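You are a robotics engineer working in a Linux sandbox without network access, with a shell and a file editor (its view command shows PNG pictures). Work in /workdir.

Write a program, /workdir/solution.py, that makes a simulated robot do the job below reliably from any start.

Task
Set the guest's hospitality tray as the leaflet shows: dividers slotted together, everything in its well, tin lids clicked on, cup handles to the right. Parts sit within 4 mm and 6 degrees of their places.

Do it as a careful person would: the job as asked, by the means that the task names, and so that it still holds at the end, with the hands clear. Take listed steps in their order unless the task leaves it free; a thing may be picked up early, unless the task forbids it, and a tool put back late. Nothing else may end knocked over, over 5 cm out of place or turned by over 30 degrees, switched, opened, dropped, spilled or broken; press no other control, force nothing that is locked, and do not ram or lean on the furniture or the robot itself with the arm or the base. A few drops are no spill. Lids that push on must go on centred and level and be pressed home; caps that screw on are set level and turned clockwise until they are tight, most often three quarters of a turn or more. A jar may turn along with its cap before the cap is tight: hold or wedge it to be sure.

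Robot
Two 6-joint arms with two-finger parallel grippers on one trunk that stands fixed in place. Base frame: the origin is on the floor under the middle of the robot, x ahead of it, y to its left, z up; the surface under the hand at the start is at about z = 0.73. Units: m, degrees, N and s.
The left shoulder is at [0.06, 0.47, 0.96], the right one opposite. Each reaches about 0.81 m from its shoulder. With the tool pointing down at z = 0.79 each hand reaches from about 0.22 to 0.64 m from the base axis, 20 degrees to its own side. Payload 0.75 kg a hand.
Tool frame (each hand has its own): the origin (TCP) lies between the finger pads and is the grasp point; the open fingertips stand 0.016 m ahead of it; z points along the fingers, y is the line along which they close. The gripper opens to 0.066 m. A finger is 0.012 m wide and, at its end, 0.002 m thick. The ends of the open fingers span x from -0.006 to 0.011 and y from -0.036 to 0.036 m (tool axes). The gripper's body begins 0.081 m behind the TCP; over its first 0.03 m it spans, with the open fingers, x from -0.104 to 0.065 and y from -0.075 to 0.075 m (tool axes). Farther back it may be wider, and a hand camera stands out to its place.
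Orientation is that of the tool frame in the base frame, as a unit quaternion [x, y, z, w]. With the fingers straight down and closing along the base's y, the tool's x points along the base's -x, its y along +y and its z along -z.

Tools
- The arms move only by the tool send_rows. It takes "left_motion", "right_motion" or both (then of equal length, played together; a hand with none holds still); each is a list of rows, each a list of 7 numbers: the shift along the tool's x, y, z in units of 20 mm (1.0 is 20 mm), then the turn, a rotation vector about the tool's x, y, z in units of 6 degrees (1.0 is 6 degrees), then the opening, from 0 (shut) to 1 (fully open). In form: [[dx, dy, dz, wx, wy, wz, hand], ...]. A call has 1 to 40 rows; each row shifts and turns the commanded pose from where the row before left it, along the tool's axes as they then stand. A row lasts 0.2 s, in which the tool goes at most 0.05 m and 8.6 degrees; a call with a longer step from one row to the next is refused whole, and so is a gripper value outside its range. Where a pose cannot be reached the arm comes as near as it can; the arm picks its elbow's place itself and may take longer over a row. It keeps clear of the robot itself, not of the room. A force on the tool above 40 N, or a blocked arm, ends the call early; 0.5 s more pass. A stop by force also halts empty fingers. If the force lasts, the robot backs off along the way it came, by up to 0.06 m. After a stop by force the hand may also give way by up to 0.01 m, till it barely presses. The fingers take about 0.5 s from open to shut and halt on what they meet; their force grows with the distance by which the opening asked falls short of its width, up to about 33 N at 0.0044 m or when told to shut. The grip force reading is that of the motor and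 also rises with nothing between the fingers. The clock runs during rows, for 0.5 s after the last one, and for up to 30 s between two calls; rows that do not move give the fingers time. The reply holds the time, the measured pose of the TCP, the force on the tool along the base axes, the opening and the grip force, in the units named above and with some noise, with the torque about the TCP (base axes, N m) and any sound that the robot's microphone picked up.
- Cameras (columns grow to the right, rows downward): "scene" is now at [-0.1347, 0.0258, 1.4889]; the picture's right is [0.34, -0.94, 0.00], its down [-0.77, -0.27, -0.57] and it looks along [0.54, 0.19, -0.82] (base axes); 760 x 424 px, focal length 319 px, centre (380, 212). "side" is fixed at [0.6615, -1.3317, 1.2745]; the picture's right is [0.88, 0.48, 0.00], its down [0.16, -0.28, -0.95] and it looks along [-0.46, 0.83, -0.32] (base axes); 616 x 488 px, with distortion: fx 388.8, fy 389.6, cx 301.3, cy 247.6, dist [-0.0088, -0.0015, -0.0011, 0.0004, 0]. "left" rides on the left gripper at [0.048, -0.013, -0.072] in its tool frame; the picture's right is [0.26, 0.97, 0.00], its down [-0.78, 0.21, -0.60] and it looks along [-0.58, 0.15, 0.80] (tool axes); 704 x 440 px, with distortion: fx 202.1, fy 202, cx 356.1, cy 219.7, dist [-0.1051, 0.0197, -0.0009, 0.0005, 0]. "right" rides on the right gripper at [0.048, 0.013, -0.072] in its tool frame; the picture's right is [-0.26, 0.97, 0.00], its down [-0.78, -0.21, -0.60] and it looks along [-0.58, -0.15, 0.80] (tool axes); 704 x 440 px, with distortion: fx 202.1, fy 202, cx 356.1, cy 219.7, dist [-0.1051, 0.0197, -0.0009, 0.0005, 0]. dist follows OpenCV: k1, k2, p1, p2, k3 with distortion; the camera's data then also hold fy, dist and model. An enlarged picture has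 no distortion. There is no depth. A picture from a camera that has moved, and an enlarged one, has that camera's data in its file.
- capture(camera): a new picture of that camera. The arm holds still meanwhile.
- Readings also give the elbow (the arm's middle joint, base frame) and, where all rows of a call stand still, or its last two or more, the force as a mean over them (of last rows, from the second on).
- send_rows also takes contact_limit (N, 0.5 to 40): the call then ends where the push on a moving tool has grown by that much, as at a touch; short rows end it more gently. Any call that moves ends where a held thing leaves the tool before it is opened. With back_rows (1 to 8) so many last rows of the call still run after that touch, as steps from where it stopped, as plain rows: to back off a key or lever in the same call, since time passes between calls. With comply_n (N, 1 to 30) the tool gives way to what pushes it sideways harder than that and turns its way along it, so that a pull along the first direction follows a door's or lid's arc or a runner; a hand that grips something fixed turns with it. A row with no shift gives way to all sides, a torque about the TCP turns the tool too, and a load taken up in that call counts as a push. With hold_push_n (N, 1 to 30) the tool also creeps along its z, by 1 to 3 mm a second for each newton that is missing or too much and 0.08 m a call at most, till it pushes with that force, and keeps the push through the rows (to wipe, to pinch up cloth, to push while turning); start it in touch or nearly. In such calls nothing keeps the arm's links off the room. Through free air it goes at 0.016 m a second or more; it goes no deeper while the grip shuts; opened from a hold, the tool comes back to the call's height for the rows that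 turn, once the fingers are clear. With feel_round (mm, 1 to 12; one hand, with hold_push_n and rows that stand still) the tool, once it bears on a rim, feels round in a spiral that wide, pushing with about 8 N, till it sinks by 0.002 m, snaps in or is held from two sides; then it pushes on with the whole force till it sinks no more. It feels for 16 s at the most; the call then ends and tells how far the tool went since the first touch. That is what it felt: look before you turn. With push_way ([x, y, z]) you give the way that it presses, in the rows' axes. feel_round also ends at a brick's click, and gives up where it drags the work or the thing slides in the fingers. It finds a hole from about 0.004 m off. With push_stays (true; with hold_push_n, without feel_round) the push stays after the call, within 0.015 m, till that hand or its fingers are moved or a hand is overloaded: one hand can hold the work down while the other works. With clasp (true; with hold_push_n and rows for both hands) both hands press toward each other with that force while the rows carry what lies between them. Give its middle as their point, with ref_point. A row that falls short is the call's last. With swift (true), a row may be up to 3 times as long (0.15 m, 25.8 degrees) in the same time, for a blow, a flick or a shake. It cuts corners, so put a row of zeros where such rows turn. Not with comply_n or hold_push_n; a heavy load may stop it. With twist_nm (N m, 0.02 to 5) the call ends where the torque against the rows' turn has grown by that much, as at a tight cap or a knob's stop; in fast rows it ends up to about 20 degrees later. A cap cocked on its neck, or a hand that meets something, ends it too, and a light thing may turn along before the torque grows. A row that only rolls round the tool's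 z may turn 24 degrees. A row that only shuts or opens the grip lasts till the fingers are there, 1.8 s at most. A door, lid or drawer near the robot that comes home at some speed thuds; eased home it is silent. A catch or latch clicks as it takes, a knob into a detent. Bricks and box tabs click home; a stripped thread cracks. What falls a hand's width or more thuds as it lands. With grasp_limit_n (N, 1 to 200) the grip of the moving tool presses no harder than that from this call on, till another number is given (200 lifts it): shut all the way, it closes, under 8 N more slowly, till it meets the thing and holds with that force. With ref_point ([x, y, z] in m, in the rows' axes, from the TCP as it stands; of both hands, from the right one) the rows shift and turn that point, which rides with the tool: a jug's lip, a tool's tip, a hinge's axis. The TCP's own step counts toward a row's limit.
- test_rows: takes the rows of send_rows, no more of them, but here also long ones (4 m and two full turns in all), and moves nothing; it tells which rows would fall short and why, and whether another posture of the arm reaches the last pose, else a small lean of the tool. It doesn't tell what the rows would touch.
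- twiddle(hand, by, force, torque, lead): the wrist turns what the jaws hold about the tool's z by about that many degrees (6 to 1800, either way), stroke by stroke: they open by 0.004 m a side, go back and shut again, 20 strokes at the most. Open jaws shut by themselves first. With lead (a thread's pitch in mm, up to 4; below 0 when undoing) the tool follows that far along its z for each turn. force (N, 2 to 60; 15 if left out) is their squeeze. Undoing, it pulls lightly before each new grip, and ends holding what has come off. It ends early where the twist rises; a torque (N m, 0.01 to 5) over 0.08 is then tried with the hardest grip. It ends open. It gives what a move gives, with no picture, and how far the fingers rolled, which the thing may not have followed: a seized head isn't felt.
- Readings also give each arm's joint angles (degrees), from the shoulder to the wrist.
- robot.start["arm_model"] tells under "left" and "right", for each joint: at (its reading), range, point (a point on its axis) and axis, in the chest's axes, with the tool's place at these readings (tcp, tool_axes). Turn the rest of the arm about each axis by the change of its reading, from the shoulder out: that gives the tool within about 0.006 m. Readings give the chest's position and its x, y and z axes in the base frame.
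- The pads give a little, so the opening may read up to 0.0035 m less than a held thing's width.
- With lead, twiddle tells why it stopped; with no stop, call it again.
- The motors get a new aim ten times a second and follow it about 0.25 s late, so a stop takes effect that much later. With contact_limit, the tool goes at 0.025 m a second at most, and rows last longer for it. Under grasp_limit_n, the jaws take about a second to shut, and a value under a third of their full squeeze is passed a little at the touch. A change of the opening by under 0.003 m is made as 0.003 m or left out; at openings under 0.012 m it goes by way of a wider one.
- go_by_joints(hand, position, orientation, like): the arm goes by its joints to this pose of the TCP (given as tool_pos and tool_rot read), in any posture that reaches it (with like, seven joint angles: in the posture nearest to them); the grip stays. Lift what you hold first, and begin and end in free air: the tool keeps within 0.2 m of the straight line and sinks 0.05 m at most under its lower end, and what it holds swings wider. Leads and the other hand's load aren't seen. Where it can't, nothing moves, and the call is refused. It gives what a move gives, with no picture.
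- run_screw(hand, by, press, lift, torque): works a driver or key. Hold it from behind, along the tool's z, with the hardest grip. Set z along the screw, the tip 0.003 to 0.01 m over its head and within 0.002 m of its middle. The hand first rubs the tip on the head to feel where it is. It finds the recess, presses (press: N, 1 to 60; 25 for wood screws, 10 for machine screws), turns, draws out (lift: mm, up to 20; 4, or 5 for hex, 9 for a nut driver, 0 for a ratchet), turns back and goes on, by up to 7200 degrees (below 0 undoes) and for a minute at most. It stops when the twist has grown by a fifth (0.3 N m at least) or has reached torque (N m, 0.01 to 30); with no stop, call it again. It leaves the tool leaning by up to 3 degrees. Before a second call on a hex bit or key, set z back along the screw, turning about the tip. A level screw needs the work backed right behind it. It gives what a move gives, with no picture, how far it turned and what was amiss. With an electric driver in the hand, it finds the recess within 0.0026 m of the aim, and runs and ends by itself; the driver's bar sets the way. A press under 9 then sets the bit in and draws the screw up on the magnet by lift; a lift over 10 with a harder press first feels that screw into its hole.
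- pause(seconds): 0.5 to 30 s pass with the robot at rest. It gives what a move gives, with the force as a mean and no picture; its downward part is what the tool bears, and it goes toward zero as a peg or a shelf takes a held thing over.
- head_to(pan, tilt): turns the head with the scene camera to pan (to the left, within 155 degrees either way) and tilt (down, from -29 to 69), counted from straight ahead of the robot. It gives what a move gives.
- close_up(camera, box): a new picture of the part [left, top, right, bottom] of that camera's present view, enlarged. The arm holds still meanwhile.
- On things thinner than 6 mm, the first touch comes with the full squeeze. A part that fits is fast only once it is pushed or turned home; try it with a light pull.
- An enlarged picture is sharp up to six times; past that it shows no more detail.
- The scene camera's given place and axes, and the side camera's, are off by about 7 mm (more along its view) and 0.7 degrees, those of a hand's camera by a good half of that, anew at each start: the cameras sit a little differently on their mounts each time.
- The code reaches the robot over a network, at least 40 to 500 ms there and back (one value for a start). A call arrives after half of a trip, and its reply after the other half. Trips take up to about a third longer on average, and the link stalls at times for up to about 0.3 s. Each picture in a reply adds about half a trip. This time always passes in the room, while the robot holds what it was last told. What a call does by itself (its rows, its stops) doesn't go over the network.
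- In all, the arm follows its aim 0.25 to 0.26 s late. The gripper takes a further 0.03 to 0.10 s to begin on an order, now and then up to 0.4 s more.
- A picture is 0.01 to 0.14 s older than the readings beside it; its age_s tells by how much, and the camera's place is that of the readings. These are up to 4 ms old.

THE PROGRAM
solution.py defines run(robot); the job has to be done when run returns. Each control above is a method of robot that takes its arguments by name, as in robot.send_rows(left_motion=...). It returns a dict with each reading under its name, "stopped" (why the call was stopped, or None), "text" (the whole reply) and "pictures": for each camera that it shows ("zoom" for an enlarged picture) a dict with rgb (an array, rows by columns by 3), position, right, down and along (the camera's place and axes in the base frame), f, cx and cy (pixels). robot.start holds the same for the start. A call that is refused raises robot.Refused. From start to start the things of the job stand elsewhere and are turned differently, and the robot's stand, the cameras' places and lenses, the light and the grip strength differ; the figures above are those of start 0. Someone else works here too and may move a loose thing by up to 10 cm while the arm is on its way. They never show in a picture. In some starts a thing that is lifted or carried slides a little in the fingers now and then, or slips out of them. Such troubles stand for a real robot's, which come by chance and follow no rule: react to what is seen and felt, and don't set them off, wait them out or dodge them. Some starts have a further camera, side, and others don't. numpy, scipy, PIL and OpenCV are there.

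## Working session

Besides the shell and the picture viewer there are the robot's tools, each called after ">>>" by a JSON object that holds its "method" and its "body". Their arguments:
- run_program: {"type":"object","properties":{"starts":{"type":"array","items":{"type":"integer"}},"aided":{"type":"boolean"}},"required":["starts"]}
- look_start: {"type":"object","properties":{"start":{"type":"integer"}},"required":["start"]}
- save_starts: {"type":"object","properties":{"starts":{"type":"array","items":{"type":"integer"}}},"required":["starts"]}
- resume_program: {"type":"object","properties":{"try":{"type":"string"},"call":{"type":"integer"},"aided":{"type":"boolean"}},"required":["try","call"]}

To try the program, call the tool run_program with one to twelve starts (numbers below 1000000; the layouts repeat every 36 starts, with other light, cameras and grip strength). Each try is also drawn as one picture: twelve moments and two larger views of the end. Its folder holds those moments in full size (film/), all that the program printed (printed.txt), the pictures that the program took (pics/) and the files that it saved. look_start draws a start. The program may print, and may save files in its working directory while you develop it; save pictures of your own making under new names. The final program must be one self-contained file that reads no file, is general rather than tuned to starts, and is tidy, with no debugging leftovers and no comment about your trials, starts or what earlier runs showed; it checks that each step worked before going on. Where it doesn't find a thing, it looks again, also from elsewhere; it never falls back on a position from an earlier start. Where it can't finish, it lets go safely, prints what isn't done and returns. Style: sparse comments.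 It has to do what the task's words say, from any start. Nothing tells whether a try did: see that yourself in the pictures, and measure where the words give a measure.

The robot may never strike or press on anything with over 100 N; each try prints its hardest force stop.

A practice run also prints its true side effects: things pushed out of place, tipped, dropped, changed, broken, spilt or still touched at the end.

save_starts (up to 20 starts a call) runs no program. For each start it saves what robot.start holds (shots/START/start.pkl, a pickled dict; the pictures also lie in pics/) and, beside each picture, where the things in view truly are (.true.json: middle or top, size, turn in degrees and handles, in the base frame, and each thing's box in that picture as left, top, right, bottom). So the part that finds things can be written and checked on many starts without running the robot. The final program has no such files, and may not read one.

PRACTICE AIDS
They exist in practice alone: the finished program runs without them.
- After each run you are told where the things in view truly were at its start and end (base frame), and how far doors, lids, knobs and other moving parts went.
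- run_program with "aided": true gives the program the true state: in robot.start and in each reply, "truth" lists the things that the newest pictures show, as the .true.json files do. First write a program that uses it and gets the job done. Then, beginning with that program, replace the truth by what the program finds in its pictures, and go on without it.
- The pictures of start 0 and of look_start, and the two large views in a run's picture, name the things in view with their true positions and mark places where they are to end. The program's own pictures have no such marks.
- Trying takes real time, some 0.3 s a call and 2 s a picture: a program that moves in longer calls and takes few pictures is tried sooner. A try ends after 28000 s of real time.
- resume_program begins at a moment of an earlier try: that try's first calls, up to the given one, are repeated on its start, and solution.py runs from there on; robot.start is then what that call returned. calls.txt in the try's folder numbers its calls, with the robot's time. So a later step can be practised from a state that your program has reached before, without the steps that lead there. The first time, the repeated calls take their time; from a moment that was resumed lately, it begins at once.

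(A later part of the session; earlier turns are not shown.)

View /workdir/view/a.png

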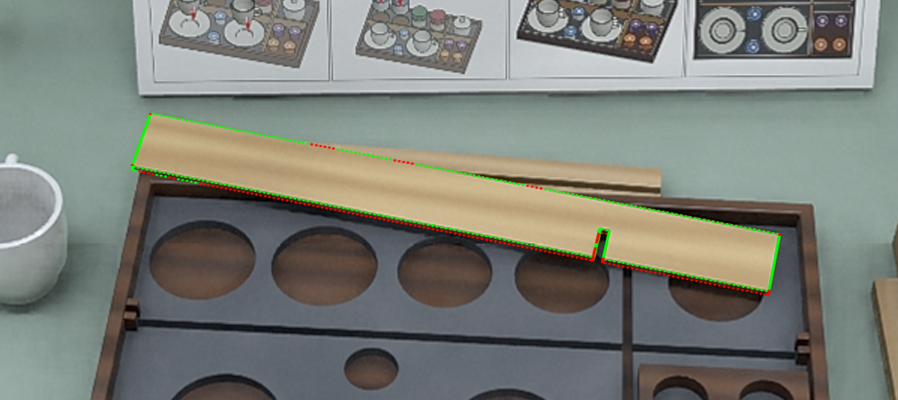

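```bash
cd /workdir && ls && wc -l src/* && cat tools/full.sh tools/build.sh && ls dev exp && ls -d try* runs* 2>/dev/null | tail -5
```

```text
__pycache__
dev
exp
pics
runs
shots
solution.py
src
start0
tools
view
   102 src/10_geom.py
   228 src/20_view.py
   250 src/30_shapes.py
    82 src/35_kinds.py
   394 src/40_arm.py
   371 src/50_find.py
   200 src/60_plan.py
   267 src/70_world.py
   610 src/80_job.py
  2504 total
#!/bin/bash
cd /workdir; (cat dev/common.py dev/full.py; echo "$1") > /tmp/dev.py; tools/build.sh /tmp/dev.py
#!/bin/bash
# build.sh [dev file]: joins src/*.py (and a dev file) into solution.py
cd /workdir; cat src/*.py $1 > solution.py; python -m py_compile solution.py && wc -l solution.py
dev:
body.py
collect.py
common.py
drop.py
full.py
lash.py
lid.py
limit.py
only.py
rep.py
saucer.py
seamtest.py
some.py
survey.py
views.py

exp:
base.py
board.py
body.py
body2.py
bowl.py
cal2.py
cal3.py
calib.py
col.py
cupviews.py
divcal.py
divreach.py
e7.py
e8.py
e9.py
fallen.py
fallen2.py
fallen3.py
field.pkl
field.py
field2.py
fingcal.py
handle.py
jump.py
lash.py
leads.py
look.py
lying.py
mask.py
noway.py
objcal.py
plan.py
present.py
reach.py
rep.py
rep2.py
resurvey.py
seam.py
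seampics.py
shapes0.py
slides.py
sreach.py
steps.py
steps2.py
stiff.py
t1.py
t2.py
tfind.py
traycal.py
runs
```

```bash
cd /workdir && cat src/80_job*
```

```text
def next_try(misses, loose):
    """Where a well most likely is, given the spots where its part did not go in."""
    grid = np.array([(x, y) for x in np.arange(-3, 3.1, 0.2) for y in np.arange(-3, 3.1, 0.2)]) * MM

    def enters(spots):
        return 1 / (1 + np.exp((np.linalg.norm(grid[:, None] - spots, axis=-1) - loose) / (0.25 * MM)))

    chance = np.exp(-(grid ** 2).sum(1) / (2 * (0.7 * MM) ** 2)) * (1 - 0.8 * enters(np.array(misses))).prod(1)
    return grid[(chance @ enters(grid)).argmax()]


class Job:
    def __init__(self, robot):
        self.link = Link(robot)
        self.world = World(self.link)
        self.grasps = {grip: Grasps(kind, grip) for kind in KINDS.values() for grip in kind.standing + kind.lying}
        self.parked, self.acquainted, self.upset, self.tries, self.home = set(), set(), True, 0, None
        self.failures, self.chance = [], np.random.default_rng(0)

    # Getting about

    def travel(self, arm, T, floor=0.0):
        load = apply(arm.hold, arm.held.shape.skin) if arm.held else None
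        self.parked.discard(arm)
        arm.sweep(route(arm, T, self.world.obstacles(), load, floor))

    def approach(self, arm, T):
        """Takes the empty hand to T. Loose things may have been moved, so it passes over those near its way and looks first."""
        way = np.linspace(arm.pose[:2, 3], T[:2, 3], 20)
        tops = [t.top for t in self.world.loose() if np.linalg.norm(way - t.T[:2, 3], axis=1).min() < 0.13 + t.shape.radius]
        floor = max(tops, default=0) + 0.03
        if floor > T[2, 3] + 0.005:
            self.travel(arm, arm.truly(arm.within_reach(raised(T, floor - T[2, 3])[None])[0]), floor)
            self.glance(arm)
        self.travel(arm, T)

    def park(self, arm):
        if arm not in self.parked:
            side = np.sign(arm.chain.base[1])
            self.travel(arm, pose(arm.chain.base + (0.2, 0.23 * side, 0.07), hand_down(0.5 * side)), TABLE + 0.25)
            self.parked.add(arm)

    def ready(self, arm):
        """Gives the room to one arm. On its first turn it learns its errors by looking at the tray from several sides."""
        for other in self.link.arms:
            if other is not arm:
                self.park(other)
        if arm not in self.acquainted:
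            tray = self.world.tray
            inward = unit((tray.T[:3, 3] - arm.chain.base) * (1, 1, 0))
            way = np.arctan2(inward[1], inward[0])
            for turn, back, height, lean in ((0, 0.2, 0.22, 0), (55, 0.14, 0.2, 15), (-55, 0.14, 0.13, 0)):
                yaw = way + turn * DEG
                T = pose(tray.T[:3, 3] - back * np.array([np.cos(yaw), np.sin(yaw), 0]) + UP * height, hand_down(yaw, lean * DEG))
                T = self.hover(arm, arm.truly(arm.within_reach(T[None])[0]), 0, 0.03)
                self.travel(arm, T)
                if self.world.observe(arm, tray, [arm.picture()], 0.55):
                    self.acquainted.add(arm)
            if arm not in self.acquainted:
                raise Trouble(f"the {arm.name} camera does not show the tray")
        return arm

    def hover(self, arm, T, least, margin=9 * MM):
        """The lowest pose above T at which the hand and its load keep well off everything."""
        q = arm.within_reach(lifted([T] * 40, least + np.arange(40) * 5 * MM))
        load = apply(arm.hold, arm.held.shape.skin) if arm.held else None
        clear = self.world.obstacles().clearance(arm, q, max(arm.width, arm.opening * SPAN), load)
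        return arm.truly(q[np.minimum(clear, margin).argmax()])

    def view(self, arm, point, yaws=np.arange(0, 360, 30) * DEG, distances=(0.125, 0.15, 0.19, 0.24, 0.3)):
        """Takes the hand to where its camera looks at a point, along one of these directions."""
        poses, costs = [], []
        for yaw, lean, far in ((a, b * DEG, c) for a in yaws for b in (0, 15, 30, 45) for c in distances):
            R = hand_down(yaw, lean)
            poses.append(pose(point - R @ apply(arm.mount, (0, 0, far)), R))
            costs.append(far * 30 + abs(lean - 15 * DEG) * 3)
        costs = np.array(costs) + rate(arm, np.array(poses), self.world.obstacles(), SPAN, 0, 8 * MM)
        if not np.isfinite(costs.min()):
            raise Stuck(f"the {arm.name} camera cannot get a view")
        arm.opening = 1.0
        self.approach(arm, poses[costs.argmin()])

    # Choosing

    def pick_costs(self, arm, thing, grip, T):
        grasps = self.grasps[grip]
        poses = T @ turns(thing.kind.round)[None] @ grasps.take[:, None]
        return grasps.cost[:, None] + rate(arm, poses, self.world.obstacles(thing), grip.before, 0.03)

    def lay_costs(self, arm, saucer, grip, hold, slot):
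        poses = np.array([laying(hold, tilts, slot.hides)[[0, -4, -1]] for tilts in TILTS])
        poses = self.world.goal(slot) @ slot.turns[:, None, None] @ poses
        return rate(arm, poses, self.world.obstacles(saucer), grip.after, 0.03).max(-1) + (((TILTS - 9 * DEG) / (18 * DEG, 6 * DEG)) ** 2).sum(1)

    def put_costs(self, arm, thing, grip, keeps, slot):
        if thing.shape is SAUCER:
            kinds, index = np.unique(keeps, axis=0, return_inverse=True)
            return np.array([self.lay_costs(arm, thing, grip, inv(keep), slot).ravel() for keep in kinds])[index.ravel()]
        poses = self.world.goal(slot) @ slot.turns[None] @ keeps[:, None]
        cost = rate(arm, poses, self.world.obstacles(thing), grip.after, slot.depth + 0.012)
        if slot.kind.shape is LID:
            cost += 10 * np.exp((arm.joints(poses)[..., 1] - arm.chain.high[1] + 5 * DEG).clip(max=0.2) / (1.5 * DEG))
        return cost

    def choose(self, thing, T, slot):
        """The best way to take a thing at T to a slot: cost, arm, grip, and the grasp as taken and held."""
        grips, best = thing.kind.lying if tilt_of(T) > 20 * DEG else thing.kind.standing, (np.inf,)
        for arm, grip in ((arm, grip) for arm in self.link.arms for grip in grips):
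            grasps, picks = self.grasps[grip], self.pick_costs(arm, thing, grip, T)
            rows = np.flatnonzero(np.isfinite(picks).any(1))
            if len(rows):
                costs = picks[rows].min(1) + self.put_costs(arm, thing, grip, grasps.keep[rows], slot).min(1)
                failed = sum(a is arm and any(norm((B - C)[:2, 3]) < 0.02 for C in (T, self.world.goal(slot))) for a, B in self.failures)
                costs += failed * self.chance.uniform(8, 14, len(rows))
                row = rows[costs.argmin()]
                turn = turns(thing.kind.round)[picks[row].argmin()]
                if costs.min() < best[0]:
                    best = costs.min(), arm, grip, turn @ grasps.take[row], turn @ grasps.keep[row]
        return best

    def free_places(self, thing, rank, count, apart=0.0):
        """The best places on the table for a thing; rank(places, their room) is lowest for these."""
        world, places = self.world, []
        grid = np.array([(x, y, TABLE) for x in np.arange(0.28, 0.7, 0.03) for y in np.arange(-0.6, 0.61, 0.03)
                         if cv2.pointPolygonTest(world.ground, (x, y), True) > 0.01])
        obstacles = world.obstacles(thing)
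        obstacles.boxes = obstacles.boxes[1:]
        room = obstacles.distance(grid + UP * 0.005) - thing.shape.radius
        grid, room = grid[room > 0.02], room[room > 0.02]
        for p in grid[np.argsort(rank(grid, room))]:
            if len(places) < count and all(norm(p - other) > apart for other in places):
                places.append(p)
        return [Slot(thing.kind.name, *apply(inv(world.tray.T), p) / MM, 2) for p in places]

    def on_the_rim(self, divider):
        """Where a divider can lie on the tray's rim, with room for a finger under its upper edge."""
        world, stops = self.world, []
        for x, y, yaw in ((x, y, a * DEG) for x in (-120, -60, 0, 60) for y in (-106.3, 106.3) for a in (0, 180)):
            stop = Slot(divider.kind.name, x, y, RIM + 2, 2, yaw)
            stop.seat, stop.hides = stop.seat @ pose(R=rot((np.copysign(np.pi / 2, divider.T[2, 1]), 0, 0))) @ pose(-UP * 0.017), 0.0
            if world.obstacles(divider, world.tray).distance(apply(world.goal(stop), divider.shape.skin)).min() > 0.008:
                stops.append(stop)
        return stops

    def stopovers(self, thing, slot):
        """Where a thing can be set down in order to be taken again in another way."""
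        if isinstance(thing.shape, Divider) and tilt_of(thing.T) > 20 * DEG:
            return self.on_the_rim(thing)
        if isinstance(thing.shape, Divider):
            stop = copy.copy(slot)
            stop.seat = slot.seat @ flat(0, 0, 0, np.pi)
            return [stop] if thing.shape.slot_up else []
        world = self.world
        stops = [Slot(thing.kind.name, x, y, FLOOR, FOAM - FLOOR) for x, y, r in WELLS["saucer"] + WELLS["bottle"][1:] if r * MM > thing.shape.profile[0, 0] * MM]
        stops += self.free_places(thing, lambda P, room: np.max([np.linalg.norm(P - arm.chain.base, axis=1) for arm in self.link.arms], 0), 6)
        return [stop for stop in stops if all(t is thing or t is world.tray or not overlap(Thing(thing.kind, world.goal(stop), None), t) for t in world.things)]

    def plan(self, thing, slot):
        """The best way for a thing: its cost, the thing, its next stop, and how it is to be taken."""
        cost, *how = self.choose(thing, thing.T, slot)
        best = cost, thing, slot, *how
        for stop in self.stopovers(thing, slot) if cost > 12 else []:
            first, *how = self.choose(thing, thing.T, stop)
            if first + 4 < best[0]:
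                cost = first + 4 + self.choose(thing, self.world.goal(stop), slot)[0]
                if cost < best[0]:
                    best = cost, thing, stop, *how
        return best

    def right(self, thing):
        """A plan that stands a fallen thing on the table, or else lays it so that this can be done next."""
        world, best = self.world, (np.inf,)
        shoulder = min(self.link.arms, key=lambda arm: self.pick_costs(arm, thing, thing.kind.lying[0], thing.T).min()).chain.base
        stops = self.free_places(thing, lambda P, room: np.abs(np.linalg.norm(P - shoulder, axis=1) - 0.48) - 3 * room, 6, 0.08)
        for stop in stops:
            stop.turns = turns(True)
            cost, *how = self.choose(thing, thing.T, stop)
            best = min(best, (cost, thing, stop, *how), key=lambda way: way[0])
        for stop, yaw in [(stop, a * DEG) for stop in stops[:3] for a in range(0, 360, 30)] if best[0] > 18 else []:
            T, lying = resting(thing.shape, rot((0, 0, yaw)) @ thing.T[:3, :3], *world.goal(stop)[:3, 3]), copy.copy(stop)
            lying.seat, lying.turns = inv(world.tray.T) @ T, turns(thing.kind.round)
            then = self.choose(thing, T, stop)[0]
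            if then + 4 < best[0]:
                cost, *how = self.choose(thing, thing.T, lying)
                best = min(best, (cost + then, thing, lying, *how), key=lambda way: way[0])
        return best

    def make_room(self, thing, slot):
        """A plan that sets aside a loose thing which keeps the hands from this one."""
        world, ends = self.world, np.array([thing.middle, self.world.goal(slot)[:3, 3]])

        def apart(P):
            return np.linalg.norm((P[..., None, :] - ends)[..., :2], axis=-1).min(-1)

        def helps(other, T):
            place, other.T = other.T, T
            cost, other.T = self.plan(thing, slot)[0], place
            return np.isfinite(cost)

        others = [t for t in world.loose() if t is not thing and t.kind.ring and t.shape is not SAUCER and apart(t.middle) < 0.25]
        for other in sorted(others, key=lambda t: apart(t.middle) - t.shape.height):
            if helps(other, raised(other.T, -1)):
                for stop in self.free_places(other, lambda P, room: 0.05 * np.linalg.norm(P - other.middle, axis=1) - room + (apart(P) < 0.16), 40):
                    cost, *how = self.choose(other, other.T, stop)
                    if cost < 12 and helps(other, world.goal(stop)):
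                        return cost, other, stop, *how
        raise Trouble(f"the {slot.kind.name} is out of reach")

    # Looking

    def look(self, arm, thing, margin=8):
        """Measures a standing thing in a close-up of the hand's camera."""
        view = arm.enlarged(apply(thing.T, thing.shape.skin), margin)
        if not self.world.observe(arm, thing, [view]):
            self.world.forget(thing)
            raise Trouble(f"the {thing.kind.name} is not where it was")
        view.T = arm.pose @ arm.mount
        return view

    def glance(self, arm):
        moved = self.tries < 5 and self.world.glance(arm)
        if moved:
            raise Trouble(f"the {moved.kind.name} has been moved")

    def look_down(self, arm, slot):
        """Measures the held thing and the place where it is to go."""
        world, thing = self.world, arm.held
        thing.hidden = slot.hides and slot.hides + world.goal(slot)[2, 3] - (arm.pose @ arm.hold)[2, 3]
        views = [arm.picture(), arm.enlarged(apply(arm.pose @ arm.hold, thing.shape.skin), 20)]
        if not self.holding(arm) or not world.observe_hold(arm, views[::-1]) and thing.hidden <= 0:
            raise Trouble(f"the {thing.kind.name} is not to be seen in the fingers")
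        seen = world.observe(arm, world.tray, views) or not slot.on_tray
        if not seen or isinstance(thing.shape, Divider):
            if not world.observe_from_head(arm) and not seen:
                raise Trouble("the tray is not where it was")
        if slot.base:
            world.observe(arm, slot.base.thing, views[::-1])

    def find_slot(self, arm, divider):
        """Looks at a divider from the side, to tell by its slot which way round it stands."""
        shape = divider.shape
        for _ in range(2):
            notch = apply(divider.T, (shape.slot * MM, 0, 0.02))
            self.view(arm, notch, yaw_of(divider.T) + np.array([90, -90, 70, -70, 110, -110]) * DEG)
            views = [arm.picture(), arm.enlarged(notch[None], 70)]
            if self.world.observe(arm, divider, views, 0.4):
                sight = self.world.sights(divider, views[1:], arm.pose @ arm.mount, divider.cov)
                cov = turned(spread(np.array([2.5, 0.5, 0.7]), 0.1), divider.T[:3, :3])
                if locate(shape.notch(), divider.T, cov, sight).good(0.35, 8):
                    return
            divider.T = divider.T @ flat(0, 0, 0, np.pi)
        raise Trouble(f"the slot of the {divider.kind.name} is not to be seen")

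    def find_handle(self, arm, cup):
        """Looks at a cup from the side, to tell which way its handle points."""
        cup.cov = cup.cov + turned(spread(0, np.array([0, 0, 8])), cup.T[:3, :3])
        for sides in ((90, -90, 120, -120, 150, -150), (30, -30, 60, -60), (0, 180, 165, -165)):
            self.view(arm, cup.middle, yaw_of(cup.T) + np.array(sides) * DEG)
            view = self.look(arm, cup, 45)
< truncated lines 262-311 >
... y in (-1, 1)])
        across = (thing.T @ keep)[:3, 1]
        back = -(thing.T @ take)[:3, 2] if grip.scoops else unit(UP - across * across[2])
        depth = 0.011 if grip.scoops else (apply(thing.T, kind.shape.skin) @ back).max() - (tips @ back).min()
        before = pose(back * (depth + 0.004))
        self.approach(arm, self.hover(arm, before @ thing.T @ take, 0.014))
        self.look(arm, thing, 25)
        self.glance(arm)
        arm.straight(before @ thing.T @ take, 0.02)
        self.look(arm, thing)
        self.lower(arm, thing.T @ take, pose(PAD), (0.8, 0.5, 0.7, 1.2, 2, 1.2), 0.007, back)
        arm.relax()
        arm.grip(0, grip.force)
        about_pads = carry(inv(keep)[:3, 3] - PAD)
        arm.held, arm.hold, thing.seat, thing.hidden, self.home = thing, inv(keep), None, 0.0, (thing.T, arm.pose)
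        arm.hold_cov = about_pads @ spread(np.array([1.0, 0.5, 1.0]), np.array([1, 1.5, 1])) @ about_pads.T * (6 if grip.scoops else 1)
        thing.shape = kind.shape
        arm.play.fade(0.5)
        if self.holding(arm) or grip.scoops:
            low, turned_low = (apply(thing.T @ T, kind.shape.skin)[:, 2].min() for T in (np.eye(4), take @ inv(keep)))
            arm.straight(raised(arm.pose, 0.024 + low - turned_low), 0.013)
        if not self.holding(arm):
            raise Trouble(f"the fingers did not get the {kind.name}")
        if not self.world.observe_hold(arm, [arm.enlarged(apply(arm.pose @ arm.hold, kind.shape.skin), 20)]):
            raise Trouble(f"the {kind.name} is not to be seen in the fingers")

    def lower(self, arm, T, point, allowed, stride, back=UP):
        """Comes down to T through free air, step by step."""
        height = (arm.pose - T)[:3, 3] @ back
        for left in np.linspace(height, 0, int(max(height, 0) / stride) + 2)[1:]:
            arm.step(arm.q + arm.correction(pose(back * left) @ T, point, allowed)[0])
        arm.settle(T, point, allowed, 4)

    def sink(self, arm, T, allowed):
        """Lets the held thing down to T, or until it bears on something."""
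        stalled = 0
        while stalled < 3:
            left = arm.pose[2, 3] - T[2, 3]
            if left < -0.0015 or left < 0.0008 and stalled:
                break
            if stalled == 2:
                arm.push(5)
            else:
                arm.step(arm.q + arm.correction(raised(T, left - 0.003), arm.hold, allowed)[0], free=False)
            stalled = stalled + 1 if arm.pose[2, 3] - T[2, 3] > left - 0.0012 else 0

    def press(self, arm):
        """Presses the held lid home, till no gap shows under its rim."""
        lid = arm.held
        lid.shape, lid.hidden = LID_ON_TIN, 0.0
        for force in (9, 14, 19)[self.tries > 1:]:
            arm.push(force)
            arm.relax()
            view = arm.enlarged(apply(arm.pose @ arm.hold, LID.skin), 30)
            if self.world.observe_hold(arm, [view]) and not self.world.gapes(lid, view):
                break

    def put(self, arm, slot):
        world, thing, kind = self.world, arm.held, slot.kind
        self.ready(arm)
        if kind.shape is SAUCER:
            return self.lay(arm, slot)
        costs = self.put_costs(arm, thing, thing.grip, inv(arm.hold)[None], slot)[0]
        if not np.isfinite(costs.min()):
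            raise Stuck(f"the {kind.name} cannot be put down as it is held")
        turn, shift, misses = slot.turns[costs.argmin()], np.zeros(3), []

        def aim(height):
            return pose(shift + UP * height) @ world.goal(slot) @ turn @ inv(arm.hold)

        self.travel(arm, self.hover(arm, aim(0), slot.depth + 0.014))
        self.look_down(arm, slot)
        loose = kind.loose / MM if slot.on_tray else 5
        allowed = (0.6, 0.25, 0.8, 1, 0.3, 0.08) if isinstance(thing.shape, Divider) else (0.3 * loose, 0.3 * loose, 0.8, 1, 1, 2)
        for attempt in range(8):
            arm.straight(aim(slot.depth + 0.007), 0.02, attempt == 0)
            self.lower(arm, aim(slot.depth + 0.004), arm.hold, np.multiply(allowed, 2), 0.004)
            self.look_down(arm, slot)
            self.lower(arm, aim(slot.depth + 0.0012), arm.hold, allowed, 0.004)
            self.sink(arm, aim(0), allowed)
            arm.relax()
            with arm.strained():
                self.look_down(arm, slot)
                miss = gap(thing.T, world.goal(slot) @ turn)
            if miss[2] < slot.entered:
                if slot.needs_press:
                    with contextlib.suppress(Trouble):
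                        self.press(arm)
                self.let_go(arm, 0.0 if slot.needs_press else slot.hides)
                return self.inspect(arm, thing, slot)
            misses.append(miss[:2])
            shift[:2] = next_try(misses, kind.loose)
        raise Stuck(f"the {kind.name} does not go in")

    def lay(self, arm, slot):
        """Lays the held saucer into its well."""
        world, saucer = self.world, arm.held

        def hold():
            x, y, _ = apply(inv(arm.hold), PAD)
            return arm.hold @ flat(0, 0, 0, np.arctan2(-y, -x))

        costs = self.lay_costs(arm, saucer, saucer.grip, hold(), slot)
        if not np.isfinite(costs.min()):
            raise Stuck("the saucer cannot be put down as it is held")
        turn, tilt = np.unravel_index(costs.argmin(), costs.shape)

        def path():
            return world.goal(slot) @ slot.turns[turn] @ laying(hold(), TILTS[tilt], slot.hides)

        self.travel(arm, self.hover(arm, path()[0], 0.03))
        self.look_down(arm, slot)
        arm.straight(raised(path()[0], 0.028), 0.02)
        self.look_down(arm, slot)
        self.lower(arm, raised(path()[0], 0.0005), arm.hold, (0.5, 0.5, 0.7, 1.5, 1.5, 2), 0.007)
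        poses = path()[1:]
        self.let_go(arm, slot.hides)
        for T in poses:
            arm.step(arm.q + arm.correction(T, pose(PAD), (0.6, 0.6, 0.6, 2, 2, 2))[0], free=False)
        saucer.T, saucer.cov = world.goal(slot), spread(np.array([2, 2, 2]), np.array([3, 3, 1]))
        self.inspect(arm, saucer, slot)

    def shove(self, arm, saucer, slot):
        """Slides a saucer that rides on the edge of its well, with the shut fingers in its recess."""
        world = self.world
        miss = (world.goal(slot) - saucer.T)[:3, 3] * (1, 1, 0)
        ahead, tip = unit(miss - UP * (miss @ saucer.T[:3, 2]) / saucer.T[2, 2]), pose((0.003, 0, 0.0166))
        poses = np.array([pose(apply(saucer.T, (0, 0, 0.0084) + saucer.T[:3, :3].T @ ahead * 0.012), hand_down(yaw, lean)) @ inv(tip)
                          for yaw in np.arange(0, 360, 15) * DEG for lean in (0, 15 * DEG)])
        costs = rate(arm, poses, world.obstacles(saucer), 0, 0.03) + 3 * np.abs(poses[:, :3, 0] @ ahead) + 10 * (1 + poses[:, 2, 2])
        if not np.isfinite(costs.min()):
            raise Trouble("the saucer is out of reach")
        start = inv(saucer.T) @ poses[costs.argmin()]
        arm.opening = 0.0
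        self.travel(arm, self.hover(arm, saucer.T @ start, 0.02))
        self.look(arm, saucer)
        self.lower(arm, saucer.T @ start, tip, (0.8, 0.8, 0.4, 2, 2, 3), 0.007)
        start, way = arm.pose, 0.0075 + norm(miss)
        for far in np.linspace(0, way, int(way / 0.003) + 2)[1:]:
            arm.step(arm.q + arm.correction(pose(ahead * far) @ start, tip, (0.6, 0.6, 0.4, 2, 2, 3))[0], free=False)
        arm.straight(pose(ahead * (way - 0.004)) @ start, free=False)
        saucer.T, saucer.cov = world.goal(slot), spread(np.array([2, 2, 2]), np.array([3, 3, 1]))
        self.inspect(arm, saucer, slot)

    def let_go(self, arm, hidden):
        thing = arm.held
        thing.T = arm.pose @ arm.hold
        arm.grip(thing.grip.after)
        arm.held, thing.cov, thing.hidden = None, spread(np.array([0.8, 0.8, 1]), np.array([1, 1, 0.5])), hidden
        arm.play.fade(0.5)

    def put_back(self, arm):
        """Sets the held thing down where it was taken."""
        thing, (place, taken) = arm.held, self.home
        poses = np.array([place @ inv(arm.hold), taken])
        costs = rate(arm, poses, self.world.obstacles(), thing.grip.after, 0.02)
        T = poses[int(not np.isfinite(costs[0]))]
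        self.travel(arm, self.hover(arm, T, 0.025))
        self.lower(arm, raised(T, 0.01), arm.hold, (0.6, 0.4, 0.8, 1, 1, 1), 0.007)
        self.set_down(arm, T)

    def set_down(self, arm, T):
        self.sink(arm, raised(T, -0.002), (0.6, 0.4, 0.8, 1, 1, 1))
        arm.relax()
        self.let_go(arm, 0.0)
        arm.straight(raised(arm.pose, 0.03), 0.016)

    def inspect(self, arm, thing, slot):
        """Lifts the empty hand off a thing and sees whether that sits in its slot."""
        world = self.world
        thing.seat = inv(world.tray.T) @ thing.T if slot.on_tray else None
        world.tray.cov = world.tray.cov + spread(np.array([0.4, 0.4, 0]), np.array([0, 0, 0.1]))
        arm.straight(raised(arm.pose, 0.03), 0.016)
        self.judge(arm, thing, slot)

    def judge(self, arm, thing, slot):
        world = self.world
        world.observe(arm, world.tray, [arm.picture()])
        if slot.needs_press:
            thing.shape, thing.hidden = LID_ON_TIN, 0.0
            self.view(arm, thing.T[:3, 3], yaw_of(world.tray.T) + np.array([60, 90, 120, -60, -90, -120]) * DEG, (0.125, 0.15, 0.19))
            if world.gapes(thing, self.look(arm, thing)):
                return
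            thing, slot = world.join(thing, slot)
        self.look(arm, thing)
        if thing.shape is CUP and slot.on_tray:
            self.find_handle(arm, thing)
        if slot.holds(inv(world.tray.T) @ thing.T):
            slot.thing = thing

    # The whole job

    def nearer_arm(self, point):
        return min(self.link.arms, key=lambda arm: norm(point - arm.chain.base) + 0.1 * (arm in self.parked))

    def fill(self, slot):
        """Takes a thing to its slot, or to a stopover on its way there."""
        world, things = self.world, self.world.spare(slot.kind)
        for arm in self.link.arms:
            if arm.held:
                return self.noting(arm, world.goal(slot), self.put, slot) if arm.held in things else self.put_back(arm)
        ends = np.array([world.goal(slot)[:3, 3], *(t.middle for t in things)])
        in_the_way = [t for t in world.loose() if np.linalg.norm((ends - t.middle)[:, :2], axis=1).min() < t.shape.size / 2 + slot.kind.shape.radius]
        fallen = max((t for t in in_the_way if t.fallen and t.kind.ring), key=lambda t: t.top, default=None)
        if fallen and fallen not in things and slot.tries < 5:
            return self.move(fallen, None)
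        if not things:
            slot.tries += 2
            return self.search(slot.kind)
        for thing in things:
            arm = self.nearer_arm(thing.middle)
            if thing.seat is not None and (slot.holds(thing.seat) or slot.needs_press and norm((thing.seat - slot.seat)[:3, 3]) < 0.012):
                self.view(self.ready(arm), thing.middle)
                self.judge(arm, thing, slot)
                if slot.thing or slot not in world.slots:
                    return
            if thing.shape is SAUCER and norm((thing.T - world.goal(slot))[:2, 3]) < 0.02 and slot.tries % 3:
                return self.shove(self.ready(arm), thing, slot)
        things = [t for t in things if t is fallen or t.seat is not None and norm((t.seat - slot.seat)[:2, 3]) < 0.03] or things
        self.move(min(things, key=lambda t: self.choose(t, t.T, slot)[0] if things[1:] else 0), slot)

    def move(self, thing, slot):
        """Takes a thing towards a slot or, with none given, stands it on the table."""
        arm = self.nearer_arm(apply(thing.T, (getattr(thing.shape, "slot", 0) * MM, 0, 0)))
        if thing.fallen:
            self.find_attitude(self.ready(arm), thing)
        elif thing.seat is None and isinstance(thing.shape, Divider):
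            self.find_slot(self.ready(arm), thing)
        if thing.seat is None and thing.shape is CUP:
            self.find_handle(self.ready(arm), thing)
        way = self.plan(thing, slot) if slot else (np.inf,)
        if way[0] > 12 and thing.kind.ring and (thing.fallen or not slot):
            way = min(way, self.right(thing), key=lambda way: way[0] + 5 * (way[2:3] != (slot,)))
        if not np.isfinite(way[0]) and not slot:
            raise Trouble(f"the {thing.kind.name} is out of reach")
        _, thing, target, arm, *how = way if np.isfinite(way[0]) else self.make_room(thing, slot)
        self.noting(arm, thing.T, self.pick, thing, *how)
        self.noting(arm, self.world.goal(target), self.put, target)

    def noting(self, arm, place, step, *arguments):
        """Does a step and, if it gets stuck, keeps in mind to try another way."""
        try:
            step(arm, *arguments)
        except Stuck:
            self.failures.append((arm, place))
            raise

    def recover(self, unload):
        """Gets the hands clear and looks at everything anew."""
        for arm in self.link.arms:
            if arm.held and not self.holding(arm):
                arm.held.T = arm.pose @ arm.hold
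                self.world.forget(arm.held)
                arm.held = None
            if arm not in self.parked:
                if not arm.held:
                    arm.grip(arm.width + 0.006)
                arm.straight(raised(arm.pose, 0.04), 0.02, False)
            if arm.held and unload:
                self.put_back(arm)
            self.park(arm)
        if self.world.head is None:
            self.link.call("head_to", pan=0, tilt=52)
        self.world.survey()
        self.upset = None

    def attempted(self, step, *arguments):
        try:
            step(*arguments)
            return True
        except (Trouble, self.link.robot.Refused, ValueError, cv2.error) as trouble:
            print(f"Looking again: {trouble}.")
            self.upset = trouble
            return False

    def work(self):
        """Sets the tray, always working on the first open slot, and tells what could not be done."""
        slots, checked = self.world.slots, False
        while True:
            unload = checked or isinstance(self.upset, Stuck) or self.tries % 3 == 0
            if self.upset and not any(self.attempted(self.recover, unload) for _ in range(4)):
                break
            todo = [slot for slot in slots if slot.thing is None and slot.tries < 9 and (slot.base is None or slot.base.thing)]
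            if todo:
                todo[0].tries = self.tries = todo[0].tries + 1
                self.attempted(self.fill, todo[0])
            elif checked:
                break
            else:
                self.upset = True
            checked = not todo
        for arm in self.link.arms:
            if arm.held:
                self.attempted(self.set_down, arm, pose((*arm.pose[:2, 3], TABLE), arm.pose[:3, :3]))
        return [slot.kind.name for slot in slots if slot.thing is None]


def run(robot):
    undone = Job(robot).work()
    print("Not done: " + ", ".join(undone) if undone else "The tray is set.")
```

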